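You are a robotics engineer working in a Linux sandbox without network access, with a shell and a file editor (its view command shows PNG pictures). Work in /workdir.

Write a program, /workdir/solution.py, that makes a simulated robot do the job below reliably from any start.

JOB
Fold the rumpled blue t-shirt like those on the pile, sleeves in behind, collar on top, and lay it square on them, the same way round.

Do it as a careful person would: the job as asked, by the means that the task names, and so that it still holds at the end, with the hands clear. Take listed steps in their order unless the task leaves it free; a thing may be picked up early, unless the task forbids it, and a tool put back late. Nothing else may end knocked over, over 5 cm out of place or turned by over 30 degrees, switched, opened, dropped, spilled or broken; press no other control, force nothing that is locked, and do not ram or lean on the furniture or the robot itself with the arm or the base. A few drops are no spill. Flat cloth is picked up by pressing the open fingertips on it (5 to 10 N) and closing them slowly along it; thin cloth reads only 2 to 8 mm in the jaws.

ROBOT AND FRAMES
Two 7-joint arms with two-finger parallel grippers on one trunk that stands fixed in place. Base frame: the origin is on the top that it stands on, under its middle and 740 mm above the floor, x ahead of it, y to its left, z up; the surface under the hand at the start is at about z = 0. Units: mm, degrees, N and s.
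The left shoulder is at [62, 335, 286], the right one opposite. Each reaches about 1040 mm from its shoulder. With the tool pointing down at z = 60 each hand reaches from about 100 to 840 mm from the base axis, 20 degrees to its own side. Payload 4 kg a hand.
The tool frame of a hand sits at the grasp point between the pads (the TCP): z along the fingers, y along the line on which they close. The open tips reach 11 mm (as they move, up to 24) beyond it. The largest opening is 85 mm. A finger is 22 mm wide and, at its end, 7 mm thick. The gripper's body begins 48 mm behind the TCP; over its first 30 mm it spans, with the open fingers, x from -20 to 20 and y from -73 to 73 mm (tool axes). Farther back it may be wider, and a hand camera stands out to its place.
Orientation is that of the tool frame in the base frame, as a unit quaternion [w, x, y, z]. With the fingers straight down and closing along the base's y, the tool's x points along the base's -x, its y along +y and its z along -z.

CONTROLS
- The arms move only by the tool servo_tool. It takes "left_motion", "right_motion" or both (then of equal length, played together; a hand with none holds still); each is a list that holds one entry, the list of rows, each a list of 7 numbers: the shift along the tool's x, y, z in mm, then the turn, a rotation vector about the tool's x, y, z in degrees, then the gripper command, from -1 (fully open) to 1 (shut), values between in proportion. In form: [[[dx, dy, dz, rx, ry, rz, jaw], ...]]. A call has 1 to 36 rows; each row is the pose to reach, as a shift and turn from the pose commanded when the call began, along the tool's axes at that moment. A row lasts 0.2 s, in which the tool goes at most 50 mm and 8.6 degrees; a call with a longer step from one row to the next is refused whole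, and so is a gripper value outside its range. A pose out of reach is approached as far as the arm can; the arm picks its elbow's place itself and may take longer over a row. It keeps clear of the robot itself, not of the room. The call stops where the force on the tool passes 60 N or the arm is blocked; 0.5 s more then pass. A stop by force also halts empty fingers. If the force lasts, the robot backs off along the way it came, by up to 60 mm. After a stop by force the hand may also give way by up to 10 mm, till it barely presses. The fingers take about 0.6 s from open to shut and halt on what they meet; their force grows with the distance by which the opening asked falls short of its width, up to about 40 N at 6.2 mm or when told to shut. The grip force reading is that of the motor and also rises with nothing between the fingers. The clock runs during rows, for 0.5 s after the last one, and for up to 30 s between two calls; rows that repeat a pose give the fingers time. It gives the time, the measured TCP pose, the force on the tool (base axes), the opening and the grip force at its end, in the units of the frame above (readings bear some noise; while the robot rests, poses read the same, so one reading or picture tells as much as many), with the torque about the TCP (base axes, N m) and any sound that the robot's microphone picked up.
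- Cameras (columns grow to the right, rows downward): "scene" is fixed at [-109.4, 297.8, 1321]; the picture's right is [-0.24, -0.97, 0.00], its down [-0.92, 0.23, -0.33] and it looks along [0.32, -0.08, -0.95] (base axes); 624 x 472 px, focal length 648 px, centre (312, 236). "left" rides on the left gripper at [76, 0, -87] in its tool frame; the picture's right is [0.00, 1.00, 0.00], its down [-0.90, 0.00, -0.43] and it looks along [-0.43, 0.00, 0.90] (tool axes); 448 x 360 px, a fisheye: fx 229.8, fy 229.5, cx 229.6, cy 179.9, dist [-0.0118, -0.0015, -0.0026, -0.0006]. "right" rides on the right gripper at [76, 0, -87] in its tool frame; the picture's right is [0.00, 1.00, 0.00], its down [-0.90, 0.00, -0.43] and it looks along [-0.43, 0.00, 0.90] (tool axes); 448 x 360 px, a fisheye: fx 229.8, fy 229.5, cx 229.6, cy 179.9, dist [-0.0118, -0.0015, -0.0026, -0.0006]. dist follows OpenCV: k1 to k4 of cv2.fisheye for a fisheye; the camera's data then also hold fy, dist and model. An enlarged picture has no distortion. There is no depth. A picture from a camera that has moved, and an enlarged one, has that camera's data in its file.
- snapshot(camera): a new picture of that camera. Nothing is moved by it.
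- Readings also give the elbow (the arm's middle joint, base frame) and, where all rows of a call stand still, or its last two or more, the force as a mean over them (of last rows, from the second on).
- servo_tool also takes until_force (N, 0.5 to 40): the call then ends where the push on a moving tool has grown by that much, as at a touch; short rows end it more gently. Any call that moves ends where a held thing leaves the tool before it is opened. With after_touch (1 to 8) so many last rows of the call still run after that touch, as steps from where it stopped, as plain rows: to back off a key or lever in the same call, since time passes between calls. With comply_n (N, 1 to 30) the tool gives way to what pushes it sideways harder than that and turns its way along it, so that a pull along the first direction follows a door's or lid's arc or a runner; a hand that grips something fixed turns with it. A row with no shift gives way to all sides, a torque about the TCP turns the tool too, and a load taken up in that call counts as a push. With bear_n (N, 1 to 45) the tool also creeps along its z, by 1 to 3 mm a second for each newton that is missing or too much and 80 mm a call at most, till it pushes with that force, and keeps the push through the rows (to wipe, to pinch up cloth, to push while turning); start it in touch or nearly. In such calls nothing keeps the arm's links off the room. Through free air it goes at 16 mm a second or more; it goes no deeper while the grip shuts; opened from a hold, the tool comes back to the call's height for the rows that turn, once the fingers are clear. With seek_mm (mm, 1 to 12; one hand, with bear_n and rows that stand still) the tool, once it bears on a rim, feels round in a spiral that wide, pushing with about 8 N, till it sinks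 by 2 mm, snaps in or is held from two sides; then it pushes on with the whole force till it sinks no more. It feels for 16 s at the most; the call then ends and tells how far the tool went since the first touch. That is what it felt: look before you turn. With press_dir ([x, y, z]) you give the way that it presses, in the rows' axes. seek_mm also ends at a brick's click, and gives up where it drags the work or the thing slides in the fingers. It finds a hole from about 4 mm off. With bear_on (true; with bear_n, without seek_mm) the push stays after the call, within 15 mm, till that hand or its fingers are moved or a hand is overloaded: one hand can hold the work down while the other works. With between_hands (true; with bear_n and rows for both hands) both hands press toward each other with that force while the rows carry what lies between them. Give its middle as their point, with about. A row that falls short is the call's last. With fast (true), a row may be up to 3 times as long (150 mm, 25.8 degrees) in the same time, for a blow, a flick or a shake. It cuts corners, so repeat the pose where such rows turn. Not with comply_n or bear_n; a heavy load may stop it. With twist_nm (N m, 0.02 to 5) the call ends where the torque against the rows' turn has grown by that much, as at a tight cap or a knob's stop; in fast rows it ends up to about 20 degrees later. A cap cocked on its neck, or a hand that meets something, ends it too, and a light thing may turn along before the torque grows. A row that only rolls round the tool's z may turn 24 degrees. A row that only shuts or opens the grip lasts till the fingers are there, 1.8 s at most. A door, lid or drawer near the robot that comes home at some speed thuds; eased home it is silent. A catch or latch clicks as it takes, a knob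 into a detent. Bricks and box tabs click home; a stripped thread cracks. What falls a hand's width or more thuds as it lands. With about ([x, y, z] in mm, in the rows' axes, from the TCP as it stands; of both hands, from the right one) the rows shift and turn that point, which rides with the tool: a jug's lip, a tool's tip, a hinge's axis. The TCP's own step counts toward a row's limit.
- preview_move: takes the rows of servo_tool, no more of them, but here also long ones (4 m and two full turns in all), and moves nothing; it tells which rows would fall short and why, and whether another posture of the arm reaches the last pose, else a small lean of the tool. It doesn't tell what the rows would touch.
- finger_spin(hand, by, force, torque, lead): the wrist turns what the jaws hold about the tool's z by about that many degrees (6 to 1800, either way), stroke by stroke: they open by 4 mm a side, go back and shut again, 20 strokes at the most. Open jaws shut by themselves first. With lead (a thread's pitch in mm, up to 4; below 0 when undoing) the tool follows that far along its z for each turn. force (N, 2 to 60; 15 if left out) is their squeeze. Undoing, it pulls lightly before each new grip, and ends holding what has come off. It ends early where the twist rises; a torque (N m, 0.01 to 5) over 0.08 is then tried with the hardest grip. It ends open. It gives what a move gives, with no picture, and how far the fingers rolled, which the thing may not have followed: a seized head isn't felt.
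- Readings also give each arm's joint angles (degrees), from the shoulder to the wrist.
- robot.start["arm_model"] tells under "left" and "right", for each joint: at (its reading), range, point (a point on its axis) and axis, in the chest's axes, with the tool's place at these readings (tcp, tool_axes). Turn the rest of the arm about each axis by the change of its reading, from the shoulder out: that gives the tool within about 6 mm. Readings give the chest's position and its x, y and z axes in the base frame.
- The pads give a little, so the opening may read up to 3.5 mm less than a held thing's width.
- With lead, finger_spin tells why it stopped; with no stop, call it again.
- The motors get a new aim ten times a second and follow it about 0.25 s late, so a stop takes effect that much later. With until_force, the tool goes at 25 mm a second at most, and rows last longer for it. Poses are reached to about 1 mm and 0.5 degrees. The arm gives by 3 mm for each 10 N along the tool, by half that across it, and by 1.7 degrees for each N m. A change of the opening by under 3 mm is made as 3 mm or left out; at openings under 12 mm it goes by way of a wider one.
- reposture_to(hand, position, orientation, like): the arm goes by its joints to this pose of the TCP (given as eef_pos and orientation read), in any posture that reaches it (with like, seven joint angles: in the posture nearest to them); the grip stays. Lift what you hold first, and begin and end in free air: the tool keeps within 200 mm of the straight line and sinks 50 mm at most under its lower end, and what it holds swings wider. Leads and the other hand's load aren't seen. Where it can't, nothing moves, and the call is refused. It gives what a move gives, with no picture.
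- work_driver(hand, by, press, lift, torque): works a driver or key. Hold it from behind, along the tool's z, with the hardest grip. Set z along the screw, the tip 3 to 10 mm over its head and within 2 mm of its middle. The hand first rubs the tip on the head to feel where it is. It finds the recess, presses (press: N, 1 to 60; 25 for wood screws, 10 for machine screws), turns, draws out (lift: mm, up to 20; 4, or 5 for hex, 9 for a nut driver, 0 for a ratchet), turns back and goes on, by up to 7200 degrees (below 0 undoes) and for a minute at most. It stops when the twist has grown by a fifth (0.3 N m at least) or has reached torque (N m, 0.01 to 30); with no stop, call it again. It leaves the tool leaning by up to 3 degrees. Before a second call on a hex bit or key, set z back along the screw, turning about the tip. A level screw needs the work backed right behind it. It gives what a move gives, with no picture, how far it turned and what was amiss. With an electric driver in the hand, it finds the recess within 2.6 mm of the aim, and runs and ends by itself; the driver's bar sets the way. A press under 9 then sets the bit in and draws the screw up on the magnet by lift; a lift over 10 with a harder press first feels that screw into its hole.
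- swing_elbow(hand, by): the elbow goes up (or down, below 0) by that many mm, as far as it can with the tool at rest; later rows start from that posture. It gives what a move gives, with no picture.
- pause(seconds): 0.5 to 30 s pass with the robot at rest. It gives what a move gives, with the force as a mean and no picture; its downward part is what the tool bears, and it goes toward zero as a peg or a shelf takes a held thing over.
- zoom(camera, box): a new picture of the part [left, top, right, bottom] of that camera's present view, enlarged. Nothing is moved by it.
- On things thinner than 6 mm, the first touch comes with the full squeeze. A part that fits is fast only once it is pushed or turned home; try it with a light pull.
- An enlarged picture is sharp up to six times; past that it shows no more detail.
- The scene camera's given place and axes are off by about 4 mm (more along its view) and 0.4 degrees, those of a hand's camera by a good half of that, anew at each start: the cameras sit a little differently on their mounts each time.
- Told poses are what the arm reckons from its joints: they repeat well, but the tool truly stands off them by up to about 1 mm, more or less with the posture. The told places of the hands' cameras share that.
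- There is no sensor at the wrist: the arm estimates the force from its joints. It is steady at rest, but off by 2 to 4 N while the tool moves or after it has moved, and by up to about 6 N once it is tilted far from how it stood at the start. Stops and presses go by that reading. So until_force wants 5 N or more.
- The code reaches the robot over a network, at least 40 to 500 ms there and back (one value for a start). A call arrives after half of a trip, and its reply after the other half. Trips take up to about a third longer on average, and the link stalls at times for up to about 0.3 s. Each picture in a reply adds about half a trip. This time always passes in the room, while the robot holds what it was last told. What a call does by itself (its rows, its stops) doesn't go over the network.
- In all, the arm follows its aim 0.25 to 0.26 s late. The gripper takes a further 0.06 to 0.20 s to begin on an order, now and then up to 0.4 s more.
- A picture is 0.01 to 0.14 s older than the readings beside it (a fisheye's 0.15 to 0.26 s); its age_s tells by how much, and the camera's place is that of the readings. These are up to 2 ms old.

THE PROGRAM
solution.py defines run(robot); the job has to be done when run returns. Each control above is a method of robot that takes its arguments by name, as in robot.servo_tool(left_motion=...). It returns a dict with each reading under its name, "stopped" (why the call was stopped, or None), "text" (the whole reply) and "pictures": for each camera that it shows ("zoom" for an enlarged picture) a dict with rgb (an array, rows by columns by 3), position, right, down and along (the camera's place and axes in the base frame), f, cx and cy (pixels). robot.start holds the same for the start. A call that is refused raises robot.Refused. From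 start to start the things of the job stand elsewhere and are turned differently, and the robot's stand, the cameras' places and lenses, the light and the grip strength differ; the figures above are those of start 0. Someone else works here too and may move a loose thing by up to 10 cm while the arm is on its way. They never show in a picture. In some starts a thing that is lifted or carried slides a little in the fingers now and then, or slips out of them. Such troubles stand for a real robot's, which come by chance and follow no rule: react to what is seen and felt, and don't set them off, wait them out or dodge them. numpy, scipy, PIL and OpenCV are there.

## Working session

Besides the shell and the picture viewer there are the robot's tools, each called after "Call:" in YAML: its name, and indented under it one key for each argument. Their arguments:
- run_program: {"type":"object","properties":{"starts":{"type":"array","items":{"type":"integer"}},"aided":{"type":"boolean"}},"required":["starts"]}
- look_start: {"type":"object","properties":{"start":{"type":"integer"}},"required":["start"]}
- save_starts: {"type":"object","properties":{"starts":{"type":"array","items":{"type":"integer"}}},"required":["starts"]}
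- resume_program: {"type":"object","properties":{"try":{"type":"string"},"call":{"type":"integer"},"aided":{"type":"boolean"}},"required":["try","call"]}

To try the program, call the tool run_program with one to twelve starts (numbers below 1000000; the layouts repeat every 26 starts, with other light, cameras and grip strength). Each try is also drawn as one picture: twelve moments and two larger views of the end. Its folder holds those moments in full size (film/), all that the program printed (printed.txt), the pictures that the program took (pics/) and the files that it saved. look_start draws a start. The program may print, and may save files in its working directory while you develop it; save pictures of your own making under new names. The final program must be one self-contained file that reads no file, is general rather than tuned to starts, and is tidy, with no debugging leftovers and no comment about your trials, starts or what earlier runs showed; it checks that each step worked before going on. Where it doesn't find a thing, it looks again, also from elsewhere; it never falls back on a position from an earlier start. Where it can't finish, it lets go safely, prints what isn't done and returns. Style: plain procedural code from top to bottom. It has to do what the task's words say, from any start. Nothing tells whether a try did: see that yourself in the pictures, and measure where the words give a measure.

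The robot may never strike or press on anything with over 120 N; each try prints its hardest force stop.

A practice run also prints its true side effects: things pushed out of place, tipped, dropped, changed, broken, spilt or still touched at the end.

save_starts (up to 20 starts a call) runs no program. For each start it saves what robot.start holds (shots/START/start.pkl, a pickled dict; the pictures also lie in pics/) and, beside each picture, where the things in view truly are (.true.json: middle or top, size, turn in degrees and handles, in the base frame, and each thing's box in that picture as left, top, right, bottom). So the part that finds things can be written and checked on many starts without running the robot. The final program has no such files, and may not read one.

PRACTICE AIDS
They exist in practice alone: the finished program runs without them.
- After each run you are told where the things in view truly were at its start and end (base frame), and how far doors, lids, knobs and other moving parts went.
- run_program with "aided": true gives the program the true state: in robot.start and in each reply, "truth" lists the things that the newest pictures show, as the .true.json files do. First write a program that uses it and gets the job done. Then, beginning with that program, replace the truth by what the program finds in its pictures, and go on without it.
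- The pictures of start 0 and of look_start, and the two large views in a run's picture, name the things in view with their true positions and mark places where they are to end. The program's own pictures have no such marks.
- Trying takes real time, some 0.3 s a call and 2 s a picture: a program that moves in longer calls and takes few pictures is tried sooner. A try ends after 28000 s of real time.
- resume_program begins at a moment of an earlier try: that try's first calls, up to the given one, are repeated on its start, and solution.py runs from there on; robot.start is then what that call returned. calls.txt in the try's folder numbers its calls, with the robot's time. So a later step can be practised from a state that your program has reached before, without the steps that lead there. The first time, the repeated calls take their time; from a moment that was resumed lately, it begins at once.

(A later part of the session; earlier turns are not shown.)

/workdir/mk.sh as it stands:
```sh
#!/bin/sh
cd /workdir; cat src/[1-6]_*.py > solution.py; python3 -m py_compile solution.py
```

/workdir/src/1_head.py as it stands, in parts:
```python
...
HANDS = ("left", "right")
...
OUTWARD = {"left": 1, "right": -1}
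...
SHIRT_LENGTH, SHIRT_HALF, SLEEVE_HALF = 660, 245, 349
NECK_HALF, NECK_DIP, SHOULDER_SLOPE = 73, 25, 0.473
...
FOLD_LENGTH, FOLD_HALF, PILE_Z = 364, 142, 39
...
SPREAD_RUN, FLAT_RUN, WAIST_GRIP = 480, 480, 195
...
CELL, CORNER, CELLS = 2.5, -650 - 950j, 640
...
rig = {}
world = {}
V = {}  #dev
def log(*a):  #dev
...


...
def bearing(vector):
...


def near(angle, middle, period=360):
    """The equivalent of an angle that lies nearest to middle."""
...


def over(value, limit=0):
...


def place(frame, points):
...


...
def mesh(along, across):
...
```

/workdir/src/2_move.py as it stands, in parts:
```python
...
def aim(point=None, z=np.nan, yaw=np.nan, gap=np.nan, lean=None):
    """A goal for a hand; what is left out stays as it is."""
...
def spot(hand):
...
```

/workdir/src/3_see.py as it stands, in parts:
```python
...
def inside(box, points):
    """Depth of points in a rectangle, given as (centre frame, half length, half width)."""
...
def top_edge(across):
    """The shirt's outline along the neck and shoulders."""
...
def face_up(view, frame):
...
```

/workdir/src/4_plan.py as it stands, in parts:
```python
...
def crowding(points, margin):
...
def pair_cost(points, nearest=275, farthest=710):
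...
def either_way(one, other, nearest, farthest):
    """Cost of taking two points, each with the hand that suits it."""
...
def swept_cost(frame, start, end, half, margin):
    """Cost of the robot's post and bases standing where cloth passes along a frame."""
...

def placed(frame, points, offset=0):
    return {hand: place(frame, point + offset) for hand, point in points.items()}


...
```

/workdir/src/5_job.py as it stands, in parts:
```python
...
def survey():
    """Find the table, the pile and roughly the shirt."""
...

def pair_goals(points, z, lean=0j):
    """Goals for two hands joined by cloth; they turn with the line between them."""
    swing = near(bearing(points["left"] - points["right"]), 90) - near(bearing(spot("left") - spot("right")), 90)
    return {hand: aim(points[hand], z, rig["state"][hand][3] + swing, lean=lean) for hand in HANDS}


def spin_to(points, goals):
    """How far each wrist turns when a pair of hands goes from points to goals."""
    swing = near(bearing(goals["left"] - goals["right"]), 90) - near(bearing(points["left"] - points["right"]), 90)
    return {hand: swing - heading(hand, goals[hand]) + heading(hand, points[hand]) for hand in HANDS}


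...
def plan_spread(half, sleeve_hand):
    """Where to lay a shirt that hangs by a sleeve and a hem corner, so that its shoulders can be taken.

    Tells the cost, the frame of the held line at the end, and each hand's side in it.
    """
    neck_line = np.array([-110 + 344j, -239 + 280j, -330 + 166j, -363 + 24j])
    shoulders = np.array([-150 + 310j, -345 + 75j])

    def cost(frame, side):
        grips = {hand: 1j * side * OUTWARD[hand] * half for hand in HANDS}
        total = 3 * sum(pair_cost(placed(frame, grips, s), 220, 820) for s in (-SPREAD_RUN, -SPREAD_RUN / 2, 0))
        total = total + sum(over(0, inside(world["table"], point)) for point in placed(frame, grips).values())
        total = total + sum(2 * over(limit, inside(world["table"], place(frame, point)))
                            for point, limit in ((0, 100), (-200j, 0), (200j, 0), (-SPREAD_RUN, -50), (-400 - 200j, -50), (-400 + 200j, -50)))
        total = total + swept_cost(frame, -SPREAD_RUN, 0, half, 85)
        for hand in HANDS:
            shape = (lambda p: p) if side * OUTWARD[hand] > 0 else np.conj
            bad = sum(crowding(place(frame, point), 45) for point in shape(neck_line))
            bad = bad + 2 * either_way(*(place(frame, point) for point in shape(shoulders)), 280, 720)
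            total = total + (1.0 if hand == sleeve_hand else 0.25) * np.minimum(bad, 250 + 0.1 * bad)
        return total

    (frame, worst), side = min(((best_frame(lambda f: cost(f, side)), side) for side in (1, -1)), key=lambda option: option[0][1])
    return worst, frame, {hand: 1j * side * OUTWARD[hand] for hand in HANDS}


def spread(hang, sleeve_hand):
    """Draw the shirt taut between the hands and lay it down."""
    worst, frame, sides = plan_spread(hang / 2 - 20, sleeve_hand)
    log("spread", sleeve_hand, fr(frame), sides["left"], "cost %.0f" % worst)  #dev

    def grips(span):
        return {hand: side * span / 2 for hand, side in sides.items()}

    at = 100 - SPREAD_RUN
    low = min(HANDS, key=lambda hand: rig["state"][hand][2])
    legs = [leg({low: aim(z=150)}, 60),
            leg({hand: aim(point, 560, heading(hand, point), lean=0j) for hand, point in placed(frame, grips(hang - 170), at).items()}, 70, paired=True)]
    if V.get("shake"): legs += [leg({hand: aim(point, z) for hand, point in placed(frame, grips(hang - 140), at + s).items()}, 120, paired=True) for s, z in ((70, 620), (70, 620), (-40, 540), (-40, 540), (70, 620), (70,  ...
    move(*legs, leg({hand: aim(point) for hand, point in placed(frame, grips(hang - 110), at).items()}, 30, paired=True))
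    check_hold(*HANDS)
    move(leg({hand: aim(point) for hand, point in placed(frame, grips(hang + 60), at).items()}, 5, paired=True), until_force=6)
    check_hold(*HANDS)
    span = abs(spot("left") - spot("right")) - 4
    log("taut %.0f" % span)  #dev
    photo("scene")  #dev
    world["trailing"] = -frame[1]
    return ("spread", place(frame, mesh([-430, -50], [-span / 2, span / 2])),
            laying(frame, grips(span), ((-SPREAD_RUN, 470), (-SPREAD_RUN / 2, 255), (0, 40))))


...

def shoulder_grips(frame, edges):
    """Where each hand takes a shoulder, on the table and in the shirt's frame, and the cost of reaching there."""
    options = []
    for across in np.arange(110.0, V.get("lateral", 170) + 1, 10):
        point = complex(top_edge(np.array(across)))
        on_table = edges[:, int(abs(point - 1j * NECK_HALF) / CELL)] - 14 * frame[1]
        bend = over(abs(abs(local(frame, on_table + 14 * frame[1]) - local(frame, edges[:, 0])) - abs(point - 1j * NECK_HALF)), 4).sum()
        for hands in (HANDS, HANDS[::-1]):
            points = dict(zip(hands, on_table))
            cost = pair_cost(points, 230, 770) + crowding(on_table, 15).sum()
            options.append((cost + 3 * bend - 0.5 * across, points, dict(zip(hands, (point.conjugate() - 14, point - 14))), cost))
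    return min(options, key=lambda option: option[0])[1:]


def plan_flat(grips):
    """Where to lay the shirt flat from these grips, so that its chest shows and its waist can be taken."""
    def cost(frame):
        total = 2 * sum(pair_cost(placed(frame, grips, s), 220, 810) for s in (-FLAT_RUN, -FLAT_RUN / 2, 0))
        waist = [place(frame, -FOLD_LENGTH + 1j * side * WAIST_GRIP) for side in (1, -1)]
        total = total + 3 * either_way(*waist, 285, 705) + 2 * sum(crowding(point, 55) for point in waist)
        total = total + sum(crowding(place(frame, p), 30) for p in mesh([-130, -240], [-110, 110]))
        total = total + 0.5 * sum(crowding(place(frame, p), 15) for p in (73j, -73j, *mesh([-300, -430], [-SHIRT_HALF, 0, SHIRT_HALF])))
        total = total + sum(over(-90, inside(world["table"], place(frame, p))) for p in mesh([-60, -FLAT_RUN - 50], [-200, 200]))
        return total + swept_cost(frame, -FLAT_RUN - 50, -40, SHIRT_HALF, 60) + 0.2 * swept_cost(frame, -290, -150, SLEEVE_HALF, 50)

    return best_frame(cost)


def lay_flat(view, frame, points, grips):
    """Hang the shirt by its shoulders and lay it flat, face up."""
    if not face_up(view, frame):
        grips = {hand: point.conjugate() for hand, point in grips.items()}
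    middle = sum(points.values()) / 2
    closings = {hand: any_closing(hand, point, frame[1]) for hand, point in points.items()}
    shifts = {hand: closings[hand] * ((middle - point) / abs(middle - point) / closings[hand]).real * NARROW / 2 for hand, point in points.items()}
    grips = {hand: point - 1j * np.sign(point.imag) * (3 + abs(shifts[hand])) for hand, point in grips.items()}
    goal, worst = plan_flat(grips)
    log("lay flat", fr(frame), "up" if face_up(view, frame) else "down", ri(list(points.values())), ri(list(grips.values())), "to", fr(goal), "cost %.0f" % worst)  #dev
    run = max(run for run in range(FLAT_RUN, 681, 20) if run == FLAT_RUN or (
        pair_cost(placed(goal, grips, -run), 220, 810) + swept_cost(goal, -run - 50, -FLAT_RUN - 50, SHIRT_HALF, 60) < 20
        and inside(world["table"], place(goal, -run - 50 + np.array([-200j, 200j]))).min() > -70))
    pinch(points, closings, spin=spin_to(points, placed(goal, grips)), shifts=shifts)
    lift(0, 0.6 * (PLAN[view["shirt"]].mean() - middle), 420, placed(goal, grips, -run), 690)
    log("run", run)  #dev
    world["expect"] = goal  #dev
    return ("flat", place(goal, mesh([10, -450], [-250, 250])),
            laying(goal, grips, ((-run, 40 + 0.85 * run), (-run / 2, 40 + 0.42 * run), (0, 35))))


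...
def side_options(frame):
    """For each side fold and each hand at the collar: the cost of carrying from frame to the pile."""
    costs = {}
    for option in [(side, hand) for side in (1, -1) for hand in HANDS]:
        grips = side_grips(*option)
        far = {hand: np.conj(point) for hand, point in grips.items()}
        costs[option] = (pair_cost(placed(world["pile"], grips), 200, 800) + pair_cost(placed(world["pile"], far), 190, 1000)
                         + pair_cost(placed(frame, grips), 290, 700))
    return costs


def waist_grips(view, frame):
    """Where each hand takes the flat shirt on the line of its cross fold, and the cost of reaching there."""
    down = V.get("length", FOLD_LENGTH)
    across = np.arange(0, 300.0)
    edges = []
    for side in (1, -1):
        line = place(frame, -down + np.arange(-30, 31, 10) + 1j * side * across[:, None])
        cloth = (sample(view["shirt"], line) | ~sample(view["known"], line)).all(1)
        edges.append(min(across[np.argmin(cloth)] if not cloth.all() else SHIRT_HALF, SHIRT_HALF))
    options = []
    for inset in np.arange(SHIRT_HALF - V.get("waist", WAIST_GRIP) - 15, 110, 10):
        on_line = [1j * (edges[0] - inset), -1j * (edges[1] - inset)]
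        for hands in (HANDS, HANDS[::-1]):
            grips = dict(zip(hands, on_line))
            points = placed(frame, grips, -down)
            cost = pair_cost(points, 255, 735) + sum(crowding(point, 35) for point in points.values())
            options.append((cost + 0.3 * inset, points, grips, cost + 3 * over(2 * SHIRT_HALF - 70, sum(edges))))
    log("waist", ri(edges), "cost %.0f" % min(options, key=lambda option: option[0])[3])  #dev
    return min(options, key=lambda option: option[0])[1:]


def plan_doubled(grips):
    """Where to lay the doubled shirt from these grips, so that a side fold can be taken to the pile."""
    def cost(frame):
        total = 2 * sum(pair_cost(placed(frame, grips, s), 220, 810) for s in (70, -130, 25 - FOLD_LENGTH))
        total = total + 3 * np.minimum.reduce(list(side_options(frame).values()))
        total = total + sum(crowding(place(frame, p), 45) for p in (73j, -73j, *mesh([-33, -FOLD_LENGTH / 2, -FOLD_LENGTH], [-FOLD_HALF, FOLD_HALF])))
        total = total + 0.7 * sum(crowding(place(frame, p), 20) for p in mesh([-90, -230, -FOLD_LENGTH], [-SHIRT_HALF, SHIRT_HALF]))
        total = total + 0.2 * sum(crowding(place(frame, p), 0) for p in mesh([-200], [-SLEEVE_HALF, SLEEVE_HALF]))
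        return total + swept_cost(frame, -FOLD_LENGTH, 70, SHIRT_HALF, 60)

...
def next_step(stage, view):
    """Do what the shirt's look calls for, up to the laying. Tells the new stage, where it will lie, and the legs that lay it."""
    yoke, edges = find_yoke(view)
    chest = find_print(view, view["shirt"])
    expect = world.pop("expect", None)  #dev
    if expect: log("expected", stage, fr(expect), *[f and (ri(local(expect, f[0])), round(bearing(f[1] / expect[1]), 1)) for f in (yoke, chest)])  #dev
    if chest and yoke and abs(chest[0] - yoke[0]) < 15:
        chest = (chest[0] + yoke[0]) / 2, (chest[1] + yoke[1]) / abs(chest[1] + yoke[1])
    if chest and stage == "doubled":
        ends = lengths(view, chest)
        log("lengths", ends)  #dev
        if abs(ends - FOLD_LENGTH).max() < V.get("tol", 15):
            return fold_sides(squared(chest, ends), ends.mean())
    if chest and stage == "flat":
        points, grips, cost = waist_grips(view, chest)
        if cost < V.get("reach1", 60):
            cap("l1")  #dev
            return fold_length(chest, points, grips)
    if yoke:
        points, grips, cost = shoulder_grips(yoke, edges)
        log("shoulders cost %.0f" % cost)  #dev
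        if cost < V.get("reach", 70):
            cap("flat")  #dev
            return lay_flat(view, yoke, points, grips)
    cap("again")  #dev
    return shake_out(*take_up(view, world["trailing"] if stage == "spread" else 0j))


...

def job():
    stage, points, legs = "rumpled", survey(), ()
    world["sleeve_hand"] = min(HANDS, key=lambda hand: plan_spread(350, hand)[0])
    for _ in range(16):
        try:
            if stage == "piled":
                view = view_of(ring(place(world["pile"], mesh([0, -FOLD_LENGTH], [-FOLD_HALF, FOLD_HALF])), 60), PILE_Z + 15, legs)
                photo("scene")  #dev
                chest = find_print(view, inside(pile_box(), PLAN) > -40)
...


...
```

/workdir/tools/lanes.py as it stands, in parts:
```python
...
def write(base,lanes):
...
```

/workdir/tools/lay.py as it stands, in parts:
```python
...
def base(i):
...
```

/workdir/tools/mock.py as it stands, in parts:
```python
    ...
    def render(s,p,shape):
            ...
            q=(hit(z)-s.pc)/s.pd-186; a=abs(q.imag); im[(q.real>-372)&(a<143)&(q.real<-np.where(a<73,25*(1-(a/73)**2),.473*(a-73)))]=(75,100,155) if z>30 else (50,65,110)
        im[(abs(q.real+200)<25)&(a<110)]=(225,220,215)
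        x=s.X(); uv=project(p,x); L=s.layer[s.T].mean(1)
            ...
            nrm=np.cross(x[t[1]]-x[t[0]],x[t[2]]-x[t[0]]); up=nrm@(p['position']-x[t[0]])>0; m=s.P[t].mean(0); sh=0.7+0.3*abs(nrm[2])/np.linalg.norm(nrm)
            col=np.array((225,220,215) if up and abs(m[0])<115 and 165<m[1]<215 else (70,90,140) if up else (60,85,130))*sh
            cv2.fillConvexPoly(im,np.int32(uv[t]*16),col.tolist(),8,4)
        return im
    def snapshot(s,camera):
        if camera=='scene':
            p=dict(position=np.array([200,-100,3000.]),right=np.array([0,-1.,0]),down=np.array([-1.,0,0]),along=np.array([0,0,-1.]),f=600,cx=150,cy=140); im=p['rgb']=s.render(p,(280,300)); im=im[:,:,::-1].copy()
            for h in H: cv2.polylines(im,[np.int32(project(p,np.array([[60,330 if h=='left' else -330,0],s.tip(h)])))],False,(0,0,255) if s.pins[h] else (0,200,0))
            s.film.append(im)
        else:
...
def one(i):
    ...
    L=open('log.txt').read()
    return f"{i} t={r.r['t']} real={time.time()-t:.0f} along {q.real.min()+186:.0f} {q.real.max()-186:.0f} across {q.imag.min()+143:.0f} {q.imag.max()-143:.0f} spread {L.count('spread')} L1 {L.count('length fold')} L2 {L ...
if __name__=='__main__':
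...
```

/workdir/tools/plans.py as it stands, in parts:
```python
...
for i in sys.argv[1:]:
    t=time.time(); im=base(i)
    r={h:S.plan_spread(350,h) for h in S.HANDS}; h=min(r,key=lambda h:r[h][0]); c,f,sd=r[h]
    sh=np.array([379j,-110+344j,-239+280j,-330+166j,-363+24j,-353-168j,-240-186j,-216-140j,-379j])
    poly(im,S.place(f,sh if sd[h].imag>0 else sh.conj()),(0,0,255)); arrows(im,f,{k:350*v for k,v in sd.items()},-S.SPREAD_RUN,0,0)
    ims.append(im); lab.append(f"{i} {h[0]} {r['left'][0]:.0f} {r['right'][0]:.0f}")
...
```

View /workdir/view/a.png

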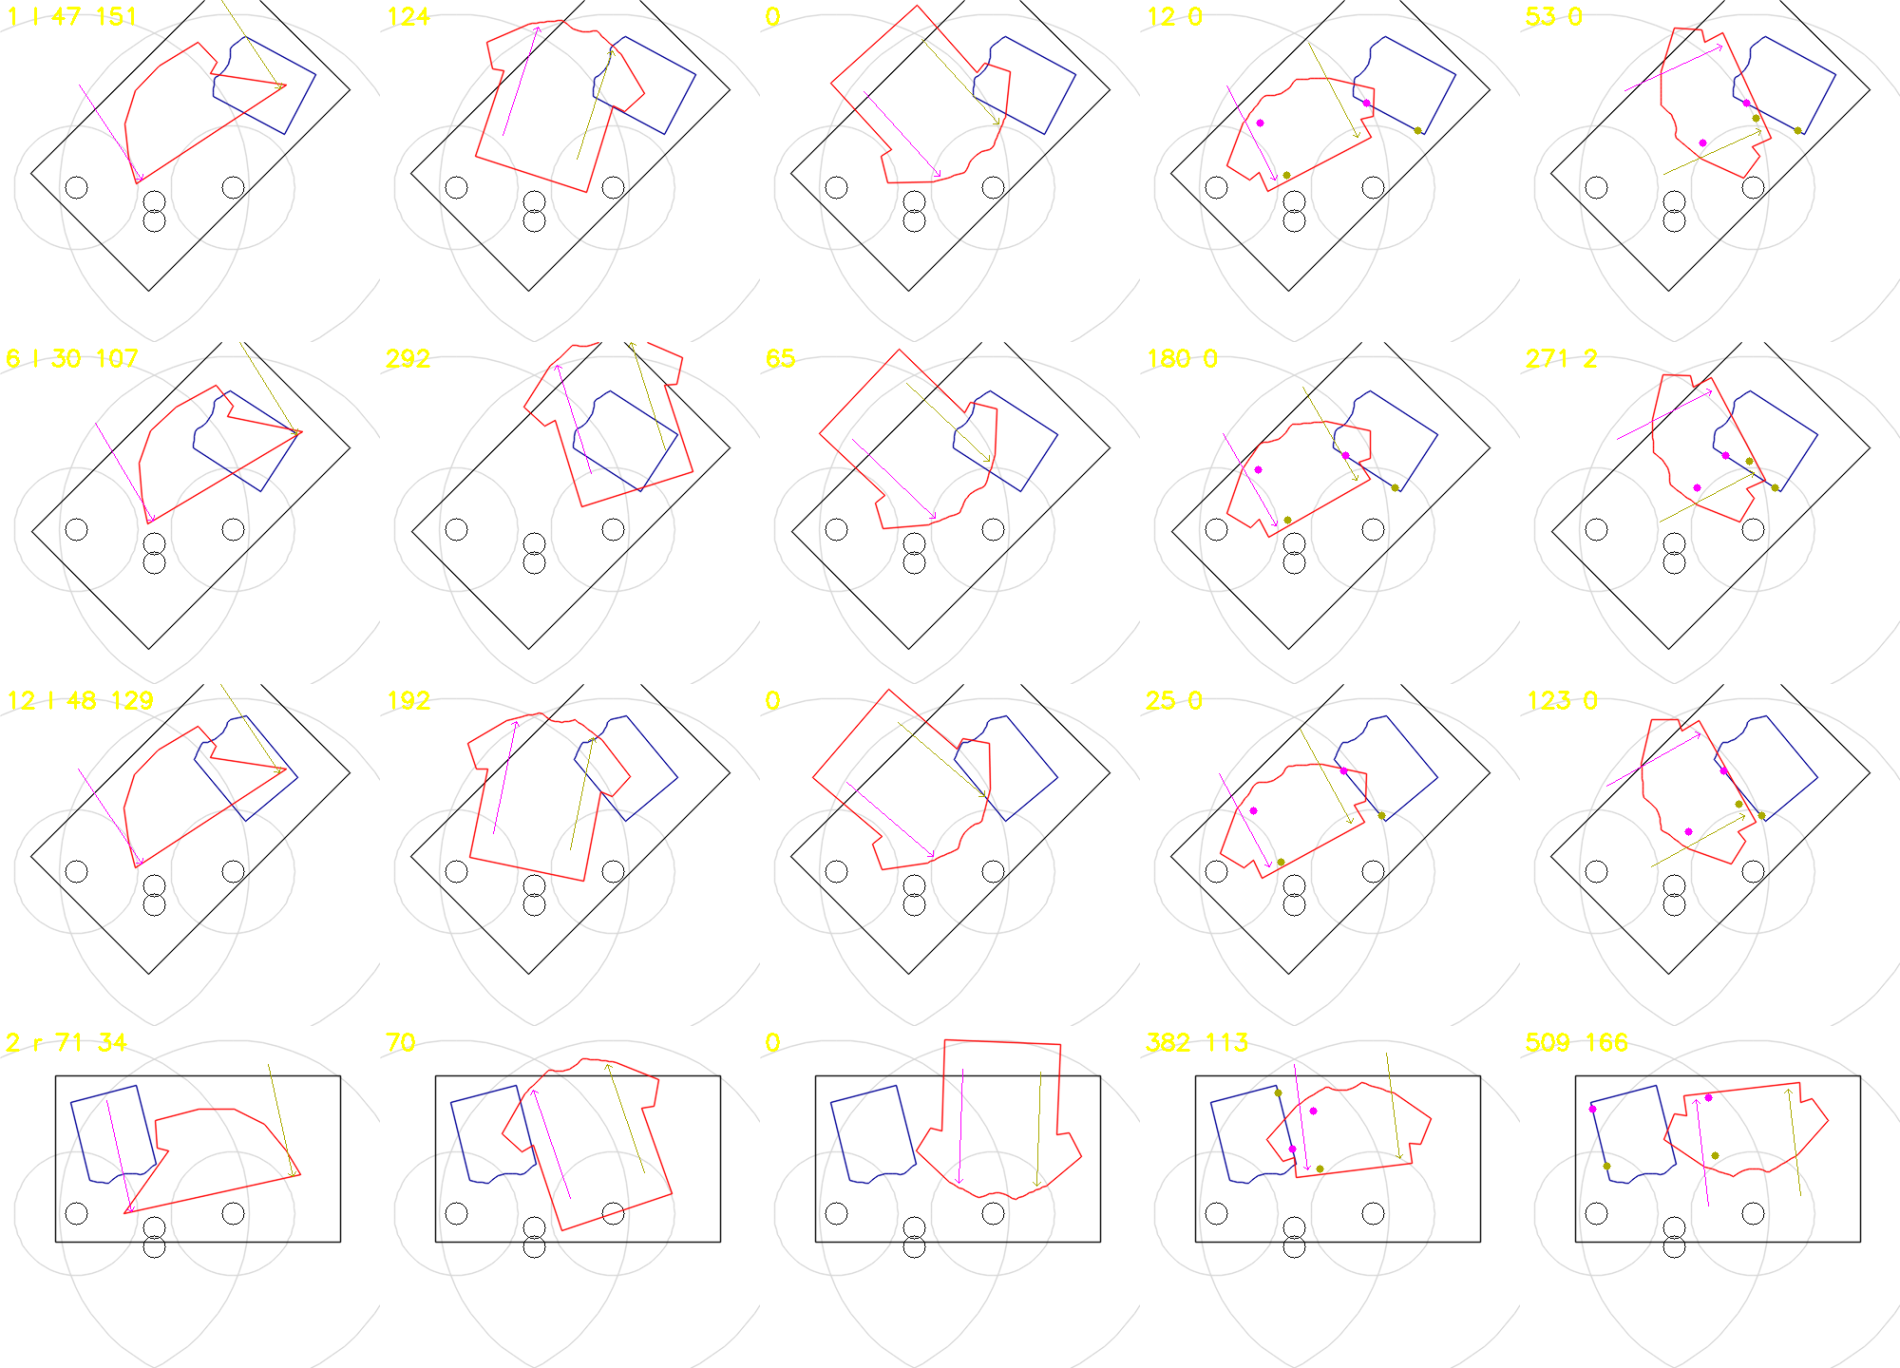

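```bash
cd /workdir; python3 - <<'E'
s=open('src/5_job.py').read()
a=s.index('def shoulder_grips'); b=s.index('def plan_flat')
s=s[:a]+'''def shoulder_grips(frame, edges, up):
    """Where each hand takes a shoulder, on the table and in the frame of the shirt face up, and the cost of reaching there."""
    options = []
    for across in np.arange(110.0, V.get("lateral", 170) + 1, 10):
        point = complex(top_edge(np.array(across)))
        run = abs(point - 1j * NECK_HALF)
        on_table = edges[:, int(run / CELL)] - 14 * frame[1]
        bend = over(run - abs(edges[:, int(run / CELL)] - edges[:, 0]), 5).sum()
        for hands in (HANDS, HANDS[::-1]):
            points = dict(zip(hands, on_table))
            grips = dict(zip(hands if up else hands[::-1], (point.conjugate() - 14, point - 14)))
            cost = pair_cost(points, 230, 770) + crowding(on_table, 15).sum()
            options.append((cost + 3 * bend - 0.5 * across + 0.25 * world["flat"][np.sign(grips["left"].imag)], points, grips, cost))
    return min(options, key=lambda option: option[0])[1:]


'''+s[b:]
s=s.replace('''        waist = [place(frame, -FOLD_LENGTH + 1j * side * WAIST_GRIP) for side in (1, -1)]
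        total = total + 3 * either_way(*waist, 285, 705) + 2 * sum(crowding(point, 55) for point in waist)
''','''        waists = {side: placed(frame, apart(side * WAIST_GRIP), -FOLD_LENGTH) for side in (1, -1)}
        total = total + np.minimum(*(3 * pair_cost(waists[side], 285, 705) + 0.5 * world["doubled"][side] for side in (1, -1)))
        total = total + 2 * sum(crowding(point, 55) for point in waists[1].values())
''')
s=s.replace('''    if not face_up(view, frame):
        grips = {hand: point.conjugate() for hand, point in grips.items()}
    middle''','    middle')
s=s.replace('shoulder_grips(yoke, edges)','shoulder_grips(yoke, edges, face_up(view, yoke))')
s=s.replace('def lay_flat(view, frame,','def lay_flat(view, frame,')
s=s.replace('options.append((cost + 0.3 * inset, points,','options.append((cost + 0.3 * inset + 0.25 * world["doubled"][np.sign(grips["left"].imag)], points,')
s=s.replace('''        return total + swept_cost(frame, -FOLD_LENGTH, 70, SHIRT_HALF, 60)''','''        total = total + sum(over(-70, inside(world["table"], place(frame, p))) for p in mesh([100], [-SHIRT_HALF, SHIRT_HALF]))
        return total + swept_cost(frame, -FOLD_LENGTH, 70, SHIRT_HALF, 60)''')
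s=s.replace('''        costs[option] = (pair_cost(placed(world["pile"], grips), 200, 800) + pair_cost(placed(world["pile"], far), 190, 1000)
                         + pair_cost(placed(frame, grips), 290, 700))''','''        start, end = placed(frame, grips), placed(world["pile"], grips)
        costs[option] = (pair_cost(start, 290, 700) + 0.6 * pair_cost(end, 200, 800) + 0.3 * pair_cost(placed(world["pile"], far), 190, 1000)
                         + 0.3 * over(abs(swing(start, end)), 90))''')
s=s.replace('''    swing = near(bearing(points["left"] - points["right"]), 90) - near(bearing(spot("left") - spot("right")), 90)
    return {hand: aim(points[hand], z, rig["state"][hand][3] + swing, lean=lean) for hand in HANDS}''','''    by = swing({hand: spot(hand) for hand in HANDS}, points)
    return {hand: aim(points[hand], z, rig["state"][hand][3] + by, lean=lean) for hand in HANDS}''')
s=s.replace('''    swing = near(bearing(goals["left"] - goals["right"]), 90) - near(bearing(points["left"] - points["right"]), 90)
    return {hand: swing - heading''','''    return {hand: swing(points, goals) - heading''')
s=s.replace('''def pair_goals(''','''def swing(points, goals):
    """How far the line between the hands turns when they go from points to goals."""
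    return near(bearing(goals["left"] - goals["right"]), 90) - near(bearing(points["left"] - points["right"]), 90)


def pair_goals(''')
s=s.replace('grips = {hand: 1j * side * OUTWARD[hand] * half for hand in HANDS}','grips = apart(side * half)')
s=s.replace('return worst, frame, {hand: 1j * side * OUTWARD[hand] for hand in HANDS}','return worst, frame, side')
s=s.replace('worst, frame, sides = plan_spread','worst, frame, side = plan_spread').replace('sides["left"], "cost','side, "cost')
s=s.replace('''        return {hand: side * span / 2 for hand, side in sides.items()}''','''        return apart(side * span / 2)''')
s=s.replace('''def job():
    stage, points, legs = "rumpled", survey(), ()
    world["sleeve_hand"] = min(HANDS, key=lambda hand: plan_spread(350, hand)[0])
''','''def weigh_hands():
    """Which hand had better hold which side in each step, with the pile where it is."""
    world["sleeve_hand"] = min(HANDS, key=lambda hand: plan_spread(350, hand)[0] + 60 * (hand == "right"))
    world["doubled"] = {side: plan_doubled(apart(side * WAIST_GRIP))[1] for side in (1, -1)}
    world["flat"] = {side: plan_flat(apart(side * 165, -60))[1] for side in (1, -1)}
    log("weighed", world["sleeve_hand"], world["doubled"], world["flat"])  #dev


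def job():
    stage, points, legs = "rumpled", survey(), ()
    weigh_hands()
''')
open('src/5_job.py','w').write(s)
s=open('src/4_plan.py').read()
s=s.replace('''def placed(''','''def apart(half, along=0):
    """Grips in a frame, to both sides of its axis."""
    return {hand: along + 1j * OUTWARD[hand] * half for hand in HANDS}


def placed(''')
open('src/4_plan.py','w').write(s)
s=open('tools/plans.py').read()
s=s.replace("im=base(i)\n    r=","im=base(i); S.weigh_hands()\n    r=").replace("sd[h].imag>0","sd*S.OUTWARD[h]>0").replace("{k:350*v for k,v in sd.items()}","S.apart(350*sd)")
open('tools/plans.py','w').write(s)
s=open('tools/mock.py').read()
s=s.replace("col=np.array((225,220,215) if up and abs(m[0])<115 and 165<m[1]<215 else (70,90,140) if up else (60,85,130))*sh","col=np.array((70,90,140) if up else (60,85,130))*sh")
s=s.replace("            cv2.fillConvexPoly(im,np.int32(uv[t]*16),col.tolist(),8,4)\n","""            cv2.fillConvexPoly(im,np.int32(uv[t]*16),col.tolist(),8,4)
            if up and abs(m[0])<130 and 120<m[1]<250:
                A=cv2.getAffineTransform(np.float32(s.P[t]),np.float32(uv[t]))
                for y0,y1,c in((148,188,(225,220,215)),(193,199,(190,150,100)),(208,222,(150,125,105))):
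                    ar,pl=cv2.intersectConvexConvex(np.float32(s.P[t]),np.float32([[-99,y0],[99,y0],[99,y1],[-99,y1]]))
                    if ar>0: cv2.fillConvexPoly(im,np.int32((pl[:,0]@A[:,:2].T+A[:,2])*16),c,8,4)
""")
s=s.replace("im[(abs(q.real+200)<25)&(a<110)]=(225,220,215)","im[(abs(q.real+185)<20)&(a<100)]=(225,220,215); im[(abs(q.real+228)<10)&(a<100)]=(150,125,105)")
s=s.replace("L1 {L.count('length fold')}","flat {L.count('lay flat')} L1 {L.count('length fold')}")
open('tools/mock.py','w').write(s)
import sys; sys.path.insert(0,'tools'); import lanes
lanes.write({'tol':70},{})
E
./mk.sh; python3 tools/plans.py 1 6 8 22 2 >/dev/null; OMP_NUM_THREADS=1 IDEAL=1 timeout 550 python3 tools/mock.py 1 2 12 22
```

```text
1 t=460.1 real=63 along -8 -14 across 27 54 spread 4 flat 7 L1 3 L2 1 trouble 0 {'off table': -100}
2 t=153.4 real=21 along -121 -68 across -40 -17 spread 1 flat 1 L1 1 L2 1 trouble 0 {'off table': -97, 'arms': 105}
12 t=322.0 real=45 along -97 -18 across -1 36 spread 4 flat 3 L1 2 L2 1 trouble 0 {'off table': -100}
22 t=617.5 real=92 along 331 413 across -149 168 spread 5 flat 7 L1 2 L2 0 trouble 2 {'off table': -100, 'overstretch': 29, 'arms': 10, 'mast right': 23, 'ik left': -291, 'mast left': 82}
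```

View /workdir/view/a.png

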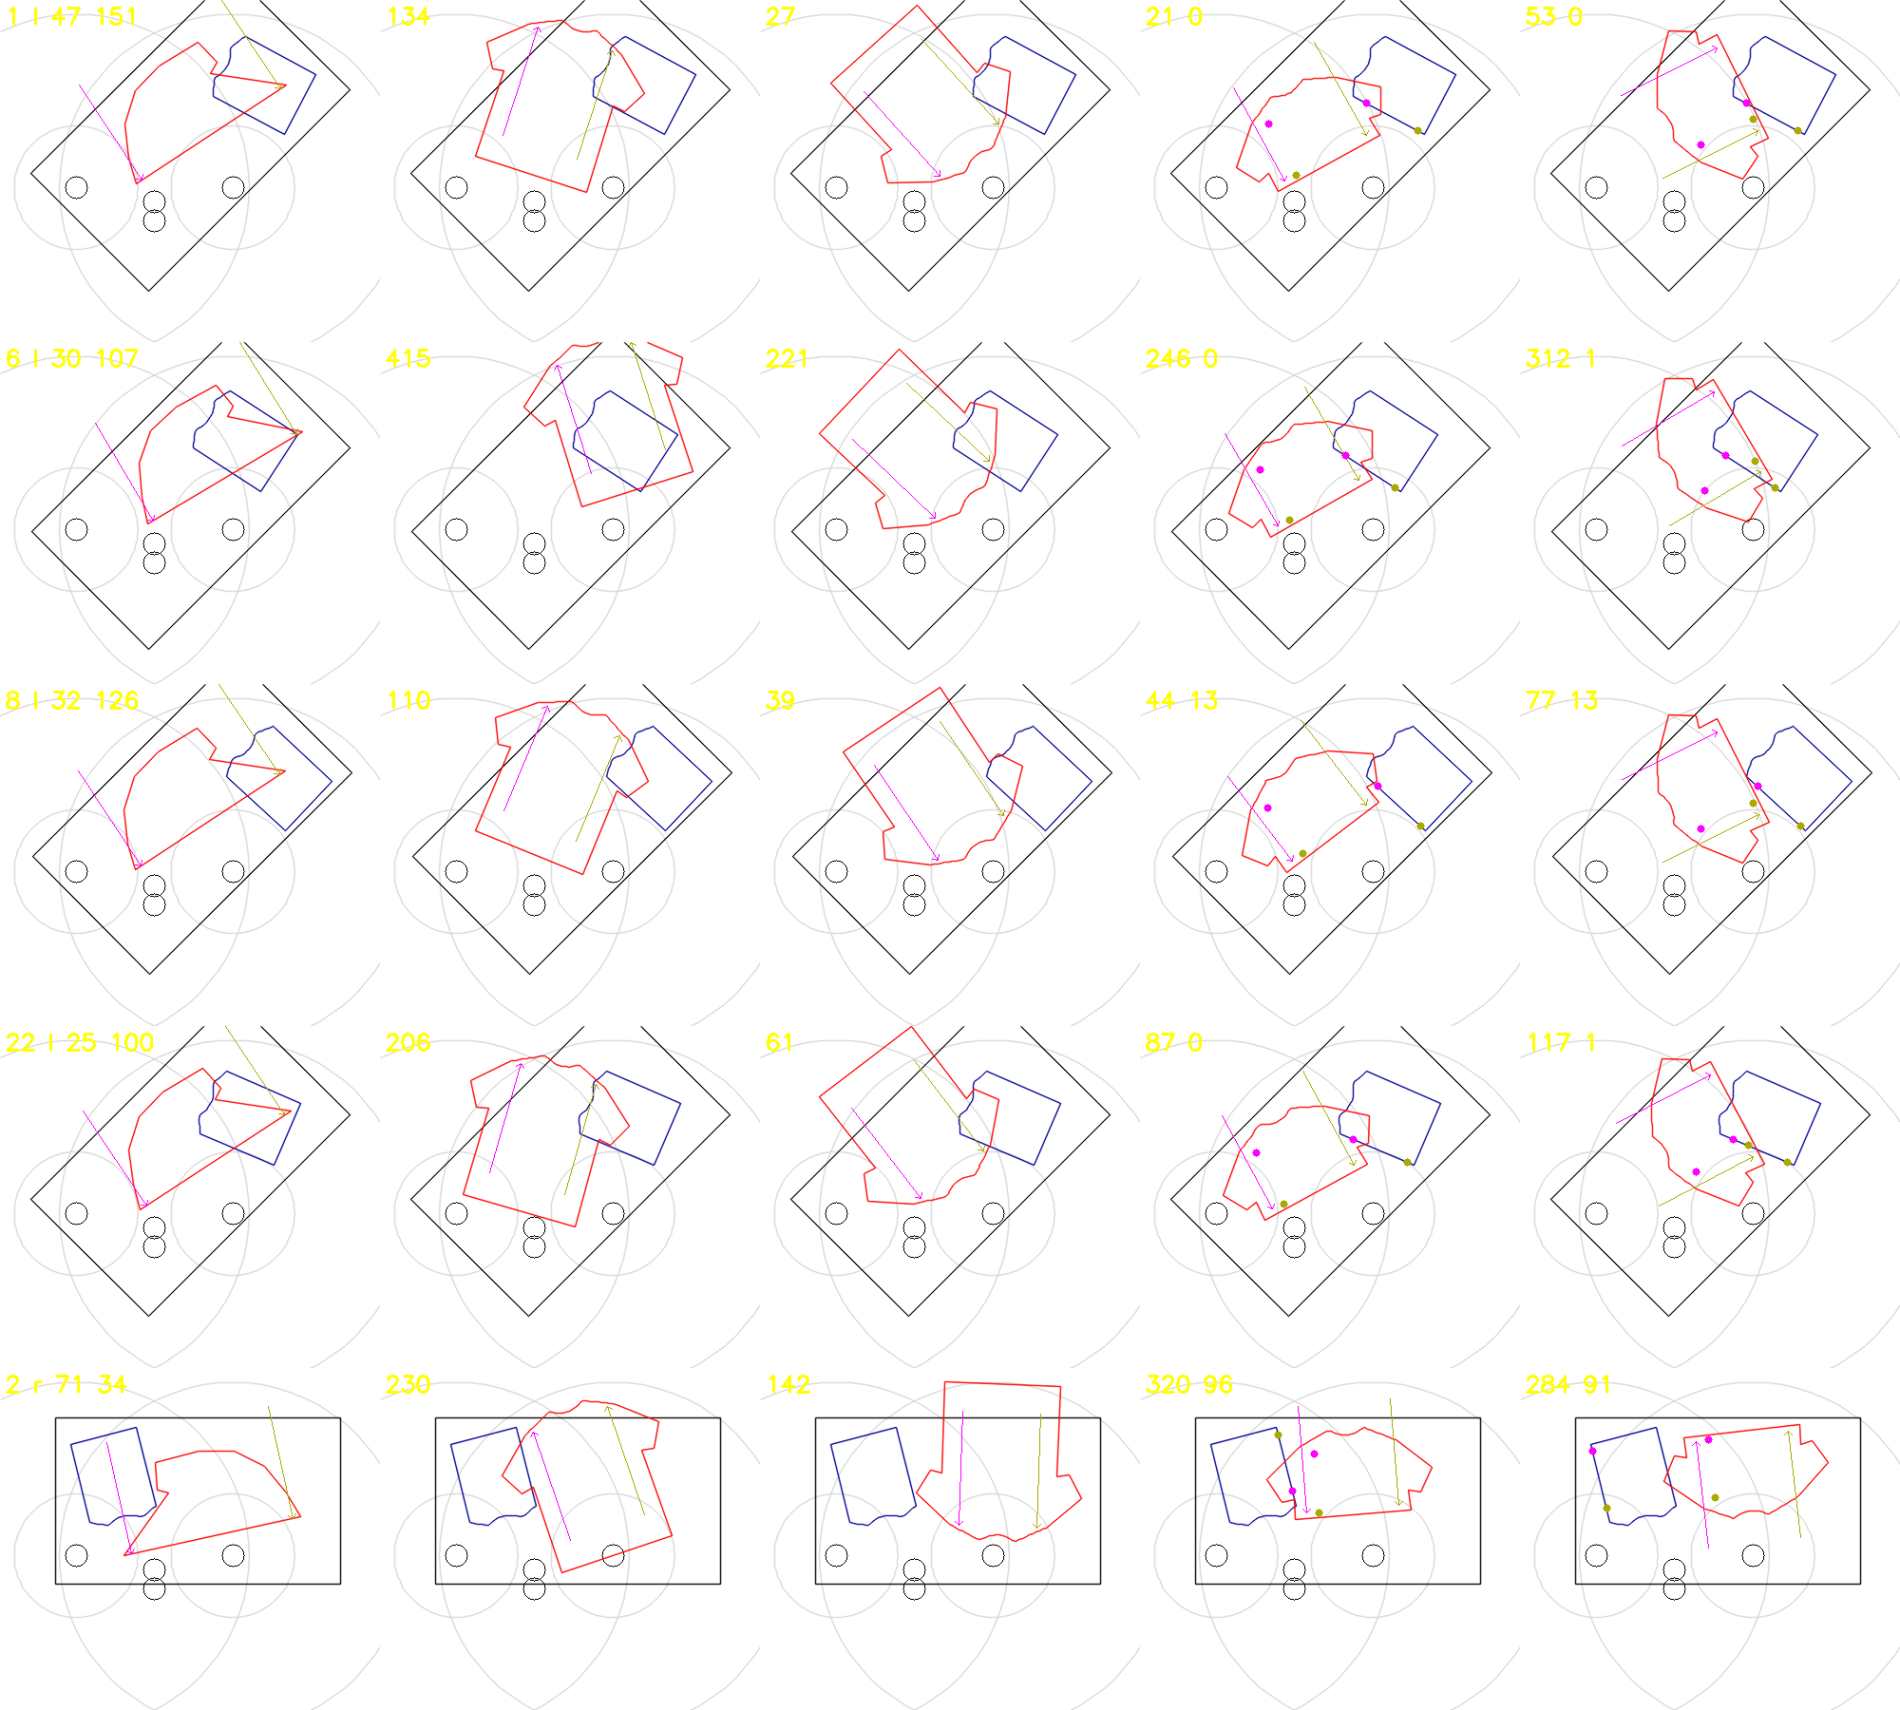

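```bash
cd /workdir; grep -v "^  [0-9]" /tmp/mock/1/log.txt | cut -c1-170 | head -75
```

```text
{'tol': 70}
table [297,-148]@45.0 (np.float64(350.0), np.float64(600.0))
pile [503,-442]@61.8 miss 4.5 0.33
weighed left {1: np.float64(19.901358424566986), -1: np.float64(49.93915799489995)} {1: np.float64(127.6501501223417), -1: np.float64(24.969578997449975)}
yoke [-8,-4]@138.1 miss 8.7 next 11.8 filled 0.69 dip 14 chord 76 [[-45,-96],[-61,71]] [-260,-43]
heap right [186,-103]
   MOCK grip right [[148.0, 574.0]]
trail right [170,70]@-71.0 cost 58
tail top 520 landing -11
tip [140,52] hang 528
   MOCK grip left [[-292.0, 289.0]]
trail left [258,-126]@83.0 cost 60
tail top 790 landing 135
tip [302,21] hang 693
   MOCK grip right [[349.0, 189.0], [245.0, 660.0], [311.0, 256.0]]
spread left [294,-254]@-144.0 -1 cost 42
   OFF left [42,-56,0] 2.5 []
   OFF right [-40,56,2] 6.1 []
taut 607
   MOCK WARN {'off table': -87}
yoke [629,-124]@23.4 miss 8.1 next 12.1 filled 1.00 dip -0 chord 142 [[-51,-125],[-19,143]] [-148,0]
print [492,-185]@6.9 330 [-21,18] [-31,26] 0.25
shoulders cost 2
lay flat [629,-124]@23.4 up [[619,-284],[529,10]] [[-55,-154],[-55,154]] to [740,-180]@-17.5 cost 104
   MOCK grip left [[264.0, 146.0]]
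   MOCK grip right [[0.0, 25.0]]
run 480
print [569,-173]@-43.7 830 [-20,20] [-65,62] -0.27
yoke [742,-185]@-16.4 miss 10.8 next 13.0 filled 1.00 dip 2 chord 137 [[-53,-118],[-55,115]] [-182,-32]
yoke [742,-180]@-12.9 miss 10.4 next 10.9 filled 1.00 dip -0 chord 161 [[-44,-137],[-61,122]] [-184,-29]
print [565,-178]@-39.5 921 [-21,21] [-66,68] -0.30
expected flat [740,-180]@-17.5 None None
corner left [292,235]
   MOCK grip left [[140.0, 660.0]]
trail left [300,-170]@90.0 cost 66
tail top 790 landing 25
tip [324,-131] hang 772
   MOCK grip right [[-204.0, 62.0]]
spread left [278,-224]@-148.5 -1 cost 53
   MOCK WARN {'off table': -35}
   OFF left [35,-55,0] 3.0 []
   OFF right [-33,55,1] 5.2 []
taut 696
   MOCK WARN {'off table': -89}
yoke [403,115]@69.4 miss 2.0 next 8.3 filled 1.00 dip 22 chord 150 [[-29,-144],[-32,142]] 0
shoulders cost 0
lay flat [403,115]@69.4 down [[542,1],[225,117]] [[-60,-167],[-60,167]] to [178,-274]@-137.0 cost 25
   MOCK grip left [[-171.0, 46.0]]
   MOCK grip right [[171.0, 46.0]]
   MOCK WARN {'off table': -100}
run 520
   MOCK WARN {'off table': -100}
print [312,-139]@-136.1 1360 [-21,20] [-99,99] -0.32
yoke [193,-254]@-136.3 miss 0.7 next 10.4 filled 1.00 dip 21 chord 148 [[-31,-142],[-32,141]] [-181,-1]
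print [312,-139]@-136.1 1360 [-21,20] [-99,99] -0.32
expected flat [178,-274]@-137.0 ('[-24,-4]', np.float64(0.7)) ('[-22,-5]', np.float64(0.9))
waist [230,243] cost 0
length fold [192,-255]@-136.2 [[590,-143],[311,147]] [[0,195],[0,-208]] to [324,38]@116.5 cost 50
   MOCK grip left [[-198.0, 374.0]]
   MOCK grip right [[198.0, 374.0]]
print [400,-76]@114.1 1396 [-21,21] [-100,99] 0.33
yoke [330,75]@114.6 miss 1.4 next 10.8 filled 1.00 dip 20 chord 149 [[-31,-141],[-30,142]] [-178,-3]
print [400,-76]@114.1 1396 [-21,21] [-100,99] 0.33
expected doubled [324,38]@116.5 ('[31,-22]', np.float64(-1.9)) ('[32,-24]', np.float64(-2.4))
lengths [370 288 364]
shoulders cost 0
lay flat [330,75]@114.6 up [[506,94],[200,-47]] [[-60,-167],[-60,167]] to [178,-274]@-137.0 cost 25
   MOCK grip left [[-171.0, 46.0], [-175.0, 660.0]]
   MOCK grip right [[171.0, 46.0], [175.0, 660.0]]
   MOCK WARN {'off table': -98}
run 520
   MOCK WARN {'off table': -96}
yoke [181,-265]@-139.3 miss 2.1 next 8.2 filled 1.00 dip 20 chord 146 [[-31,-140],[-40,136]] [-180,2]
print [308,-158]@-141.2 1337 [-20,20] [-98,98] -0.32
expected flat [178,-274]@-137.0 ('[-9,-5]', np.float64(-2.3)) ('[-6,-8]', np.float64(-4.2))
```

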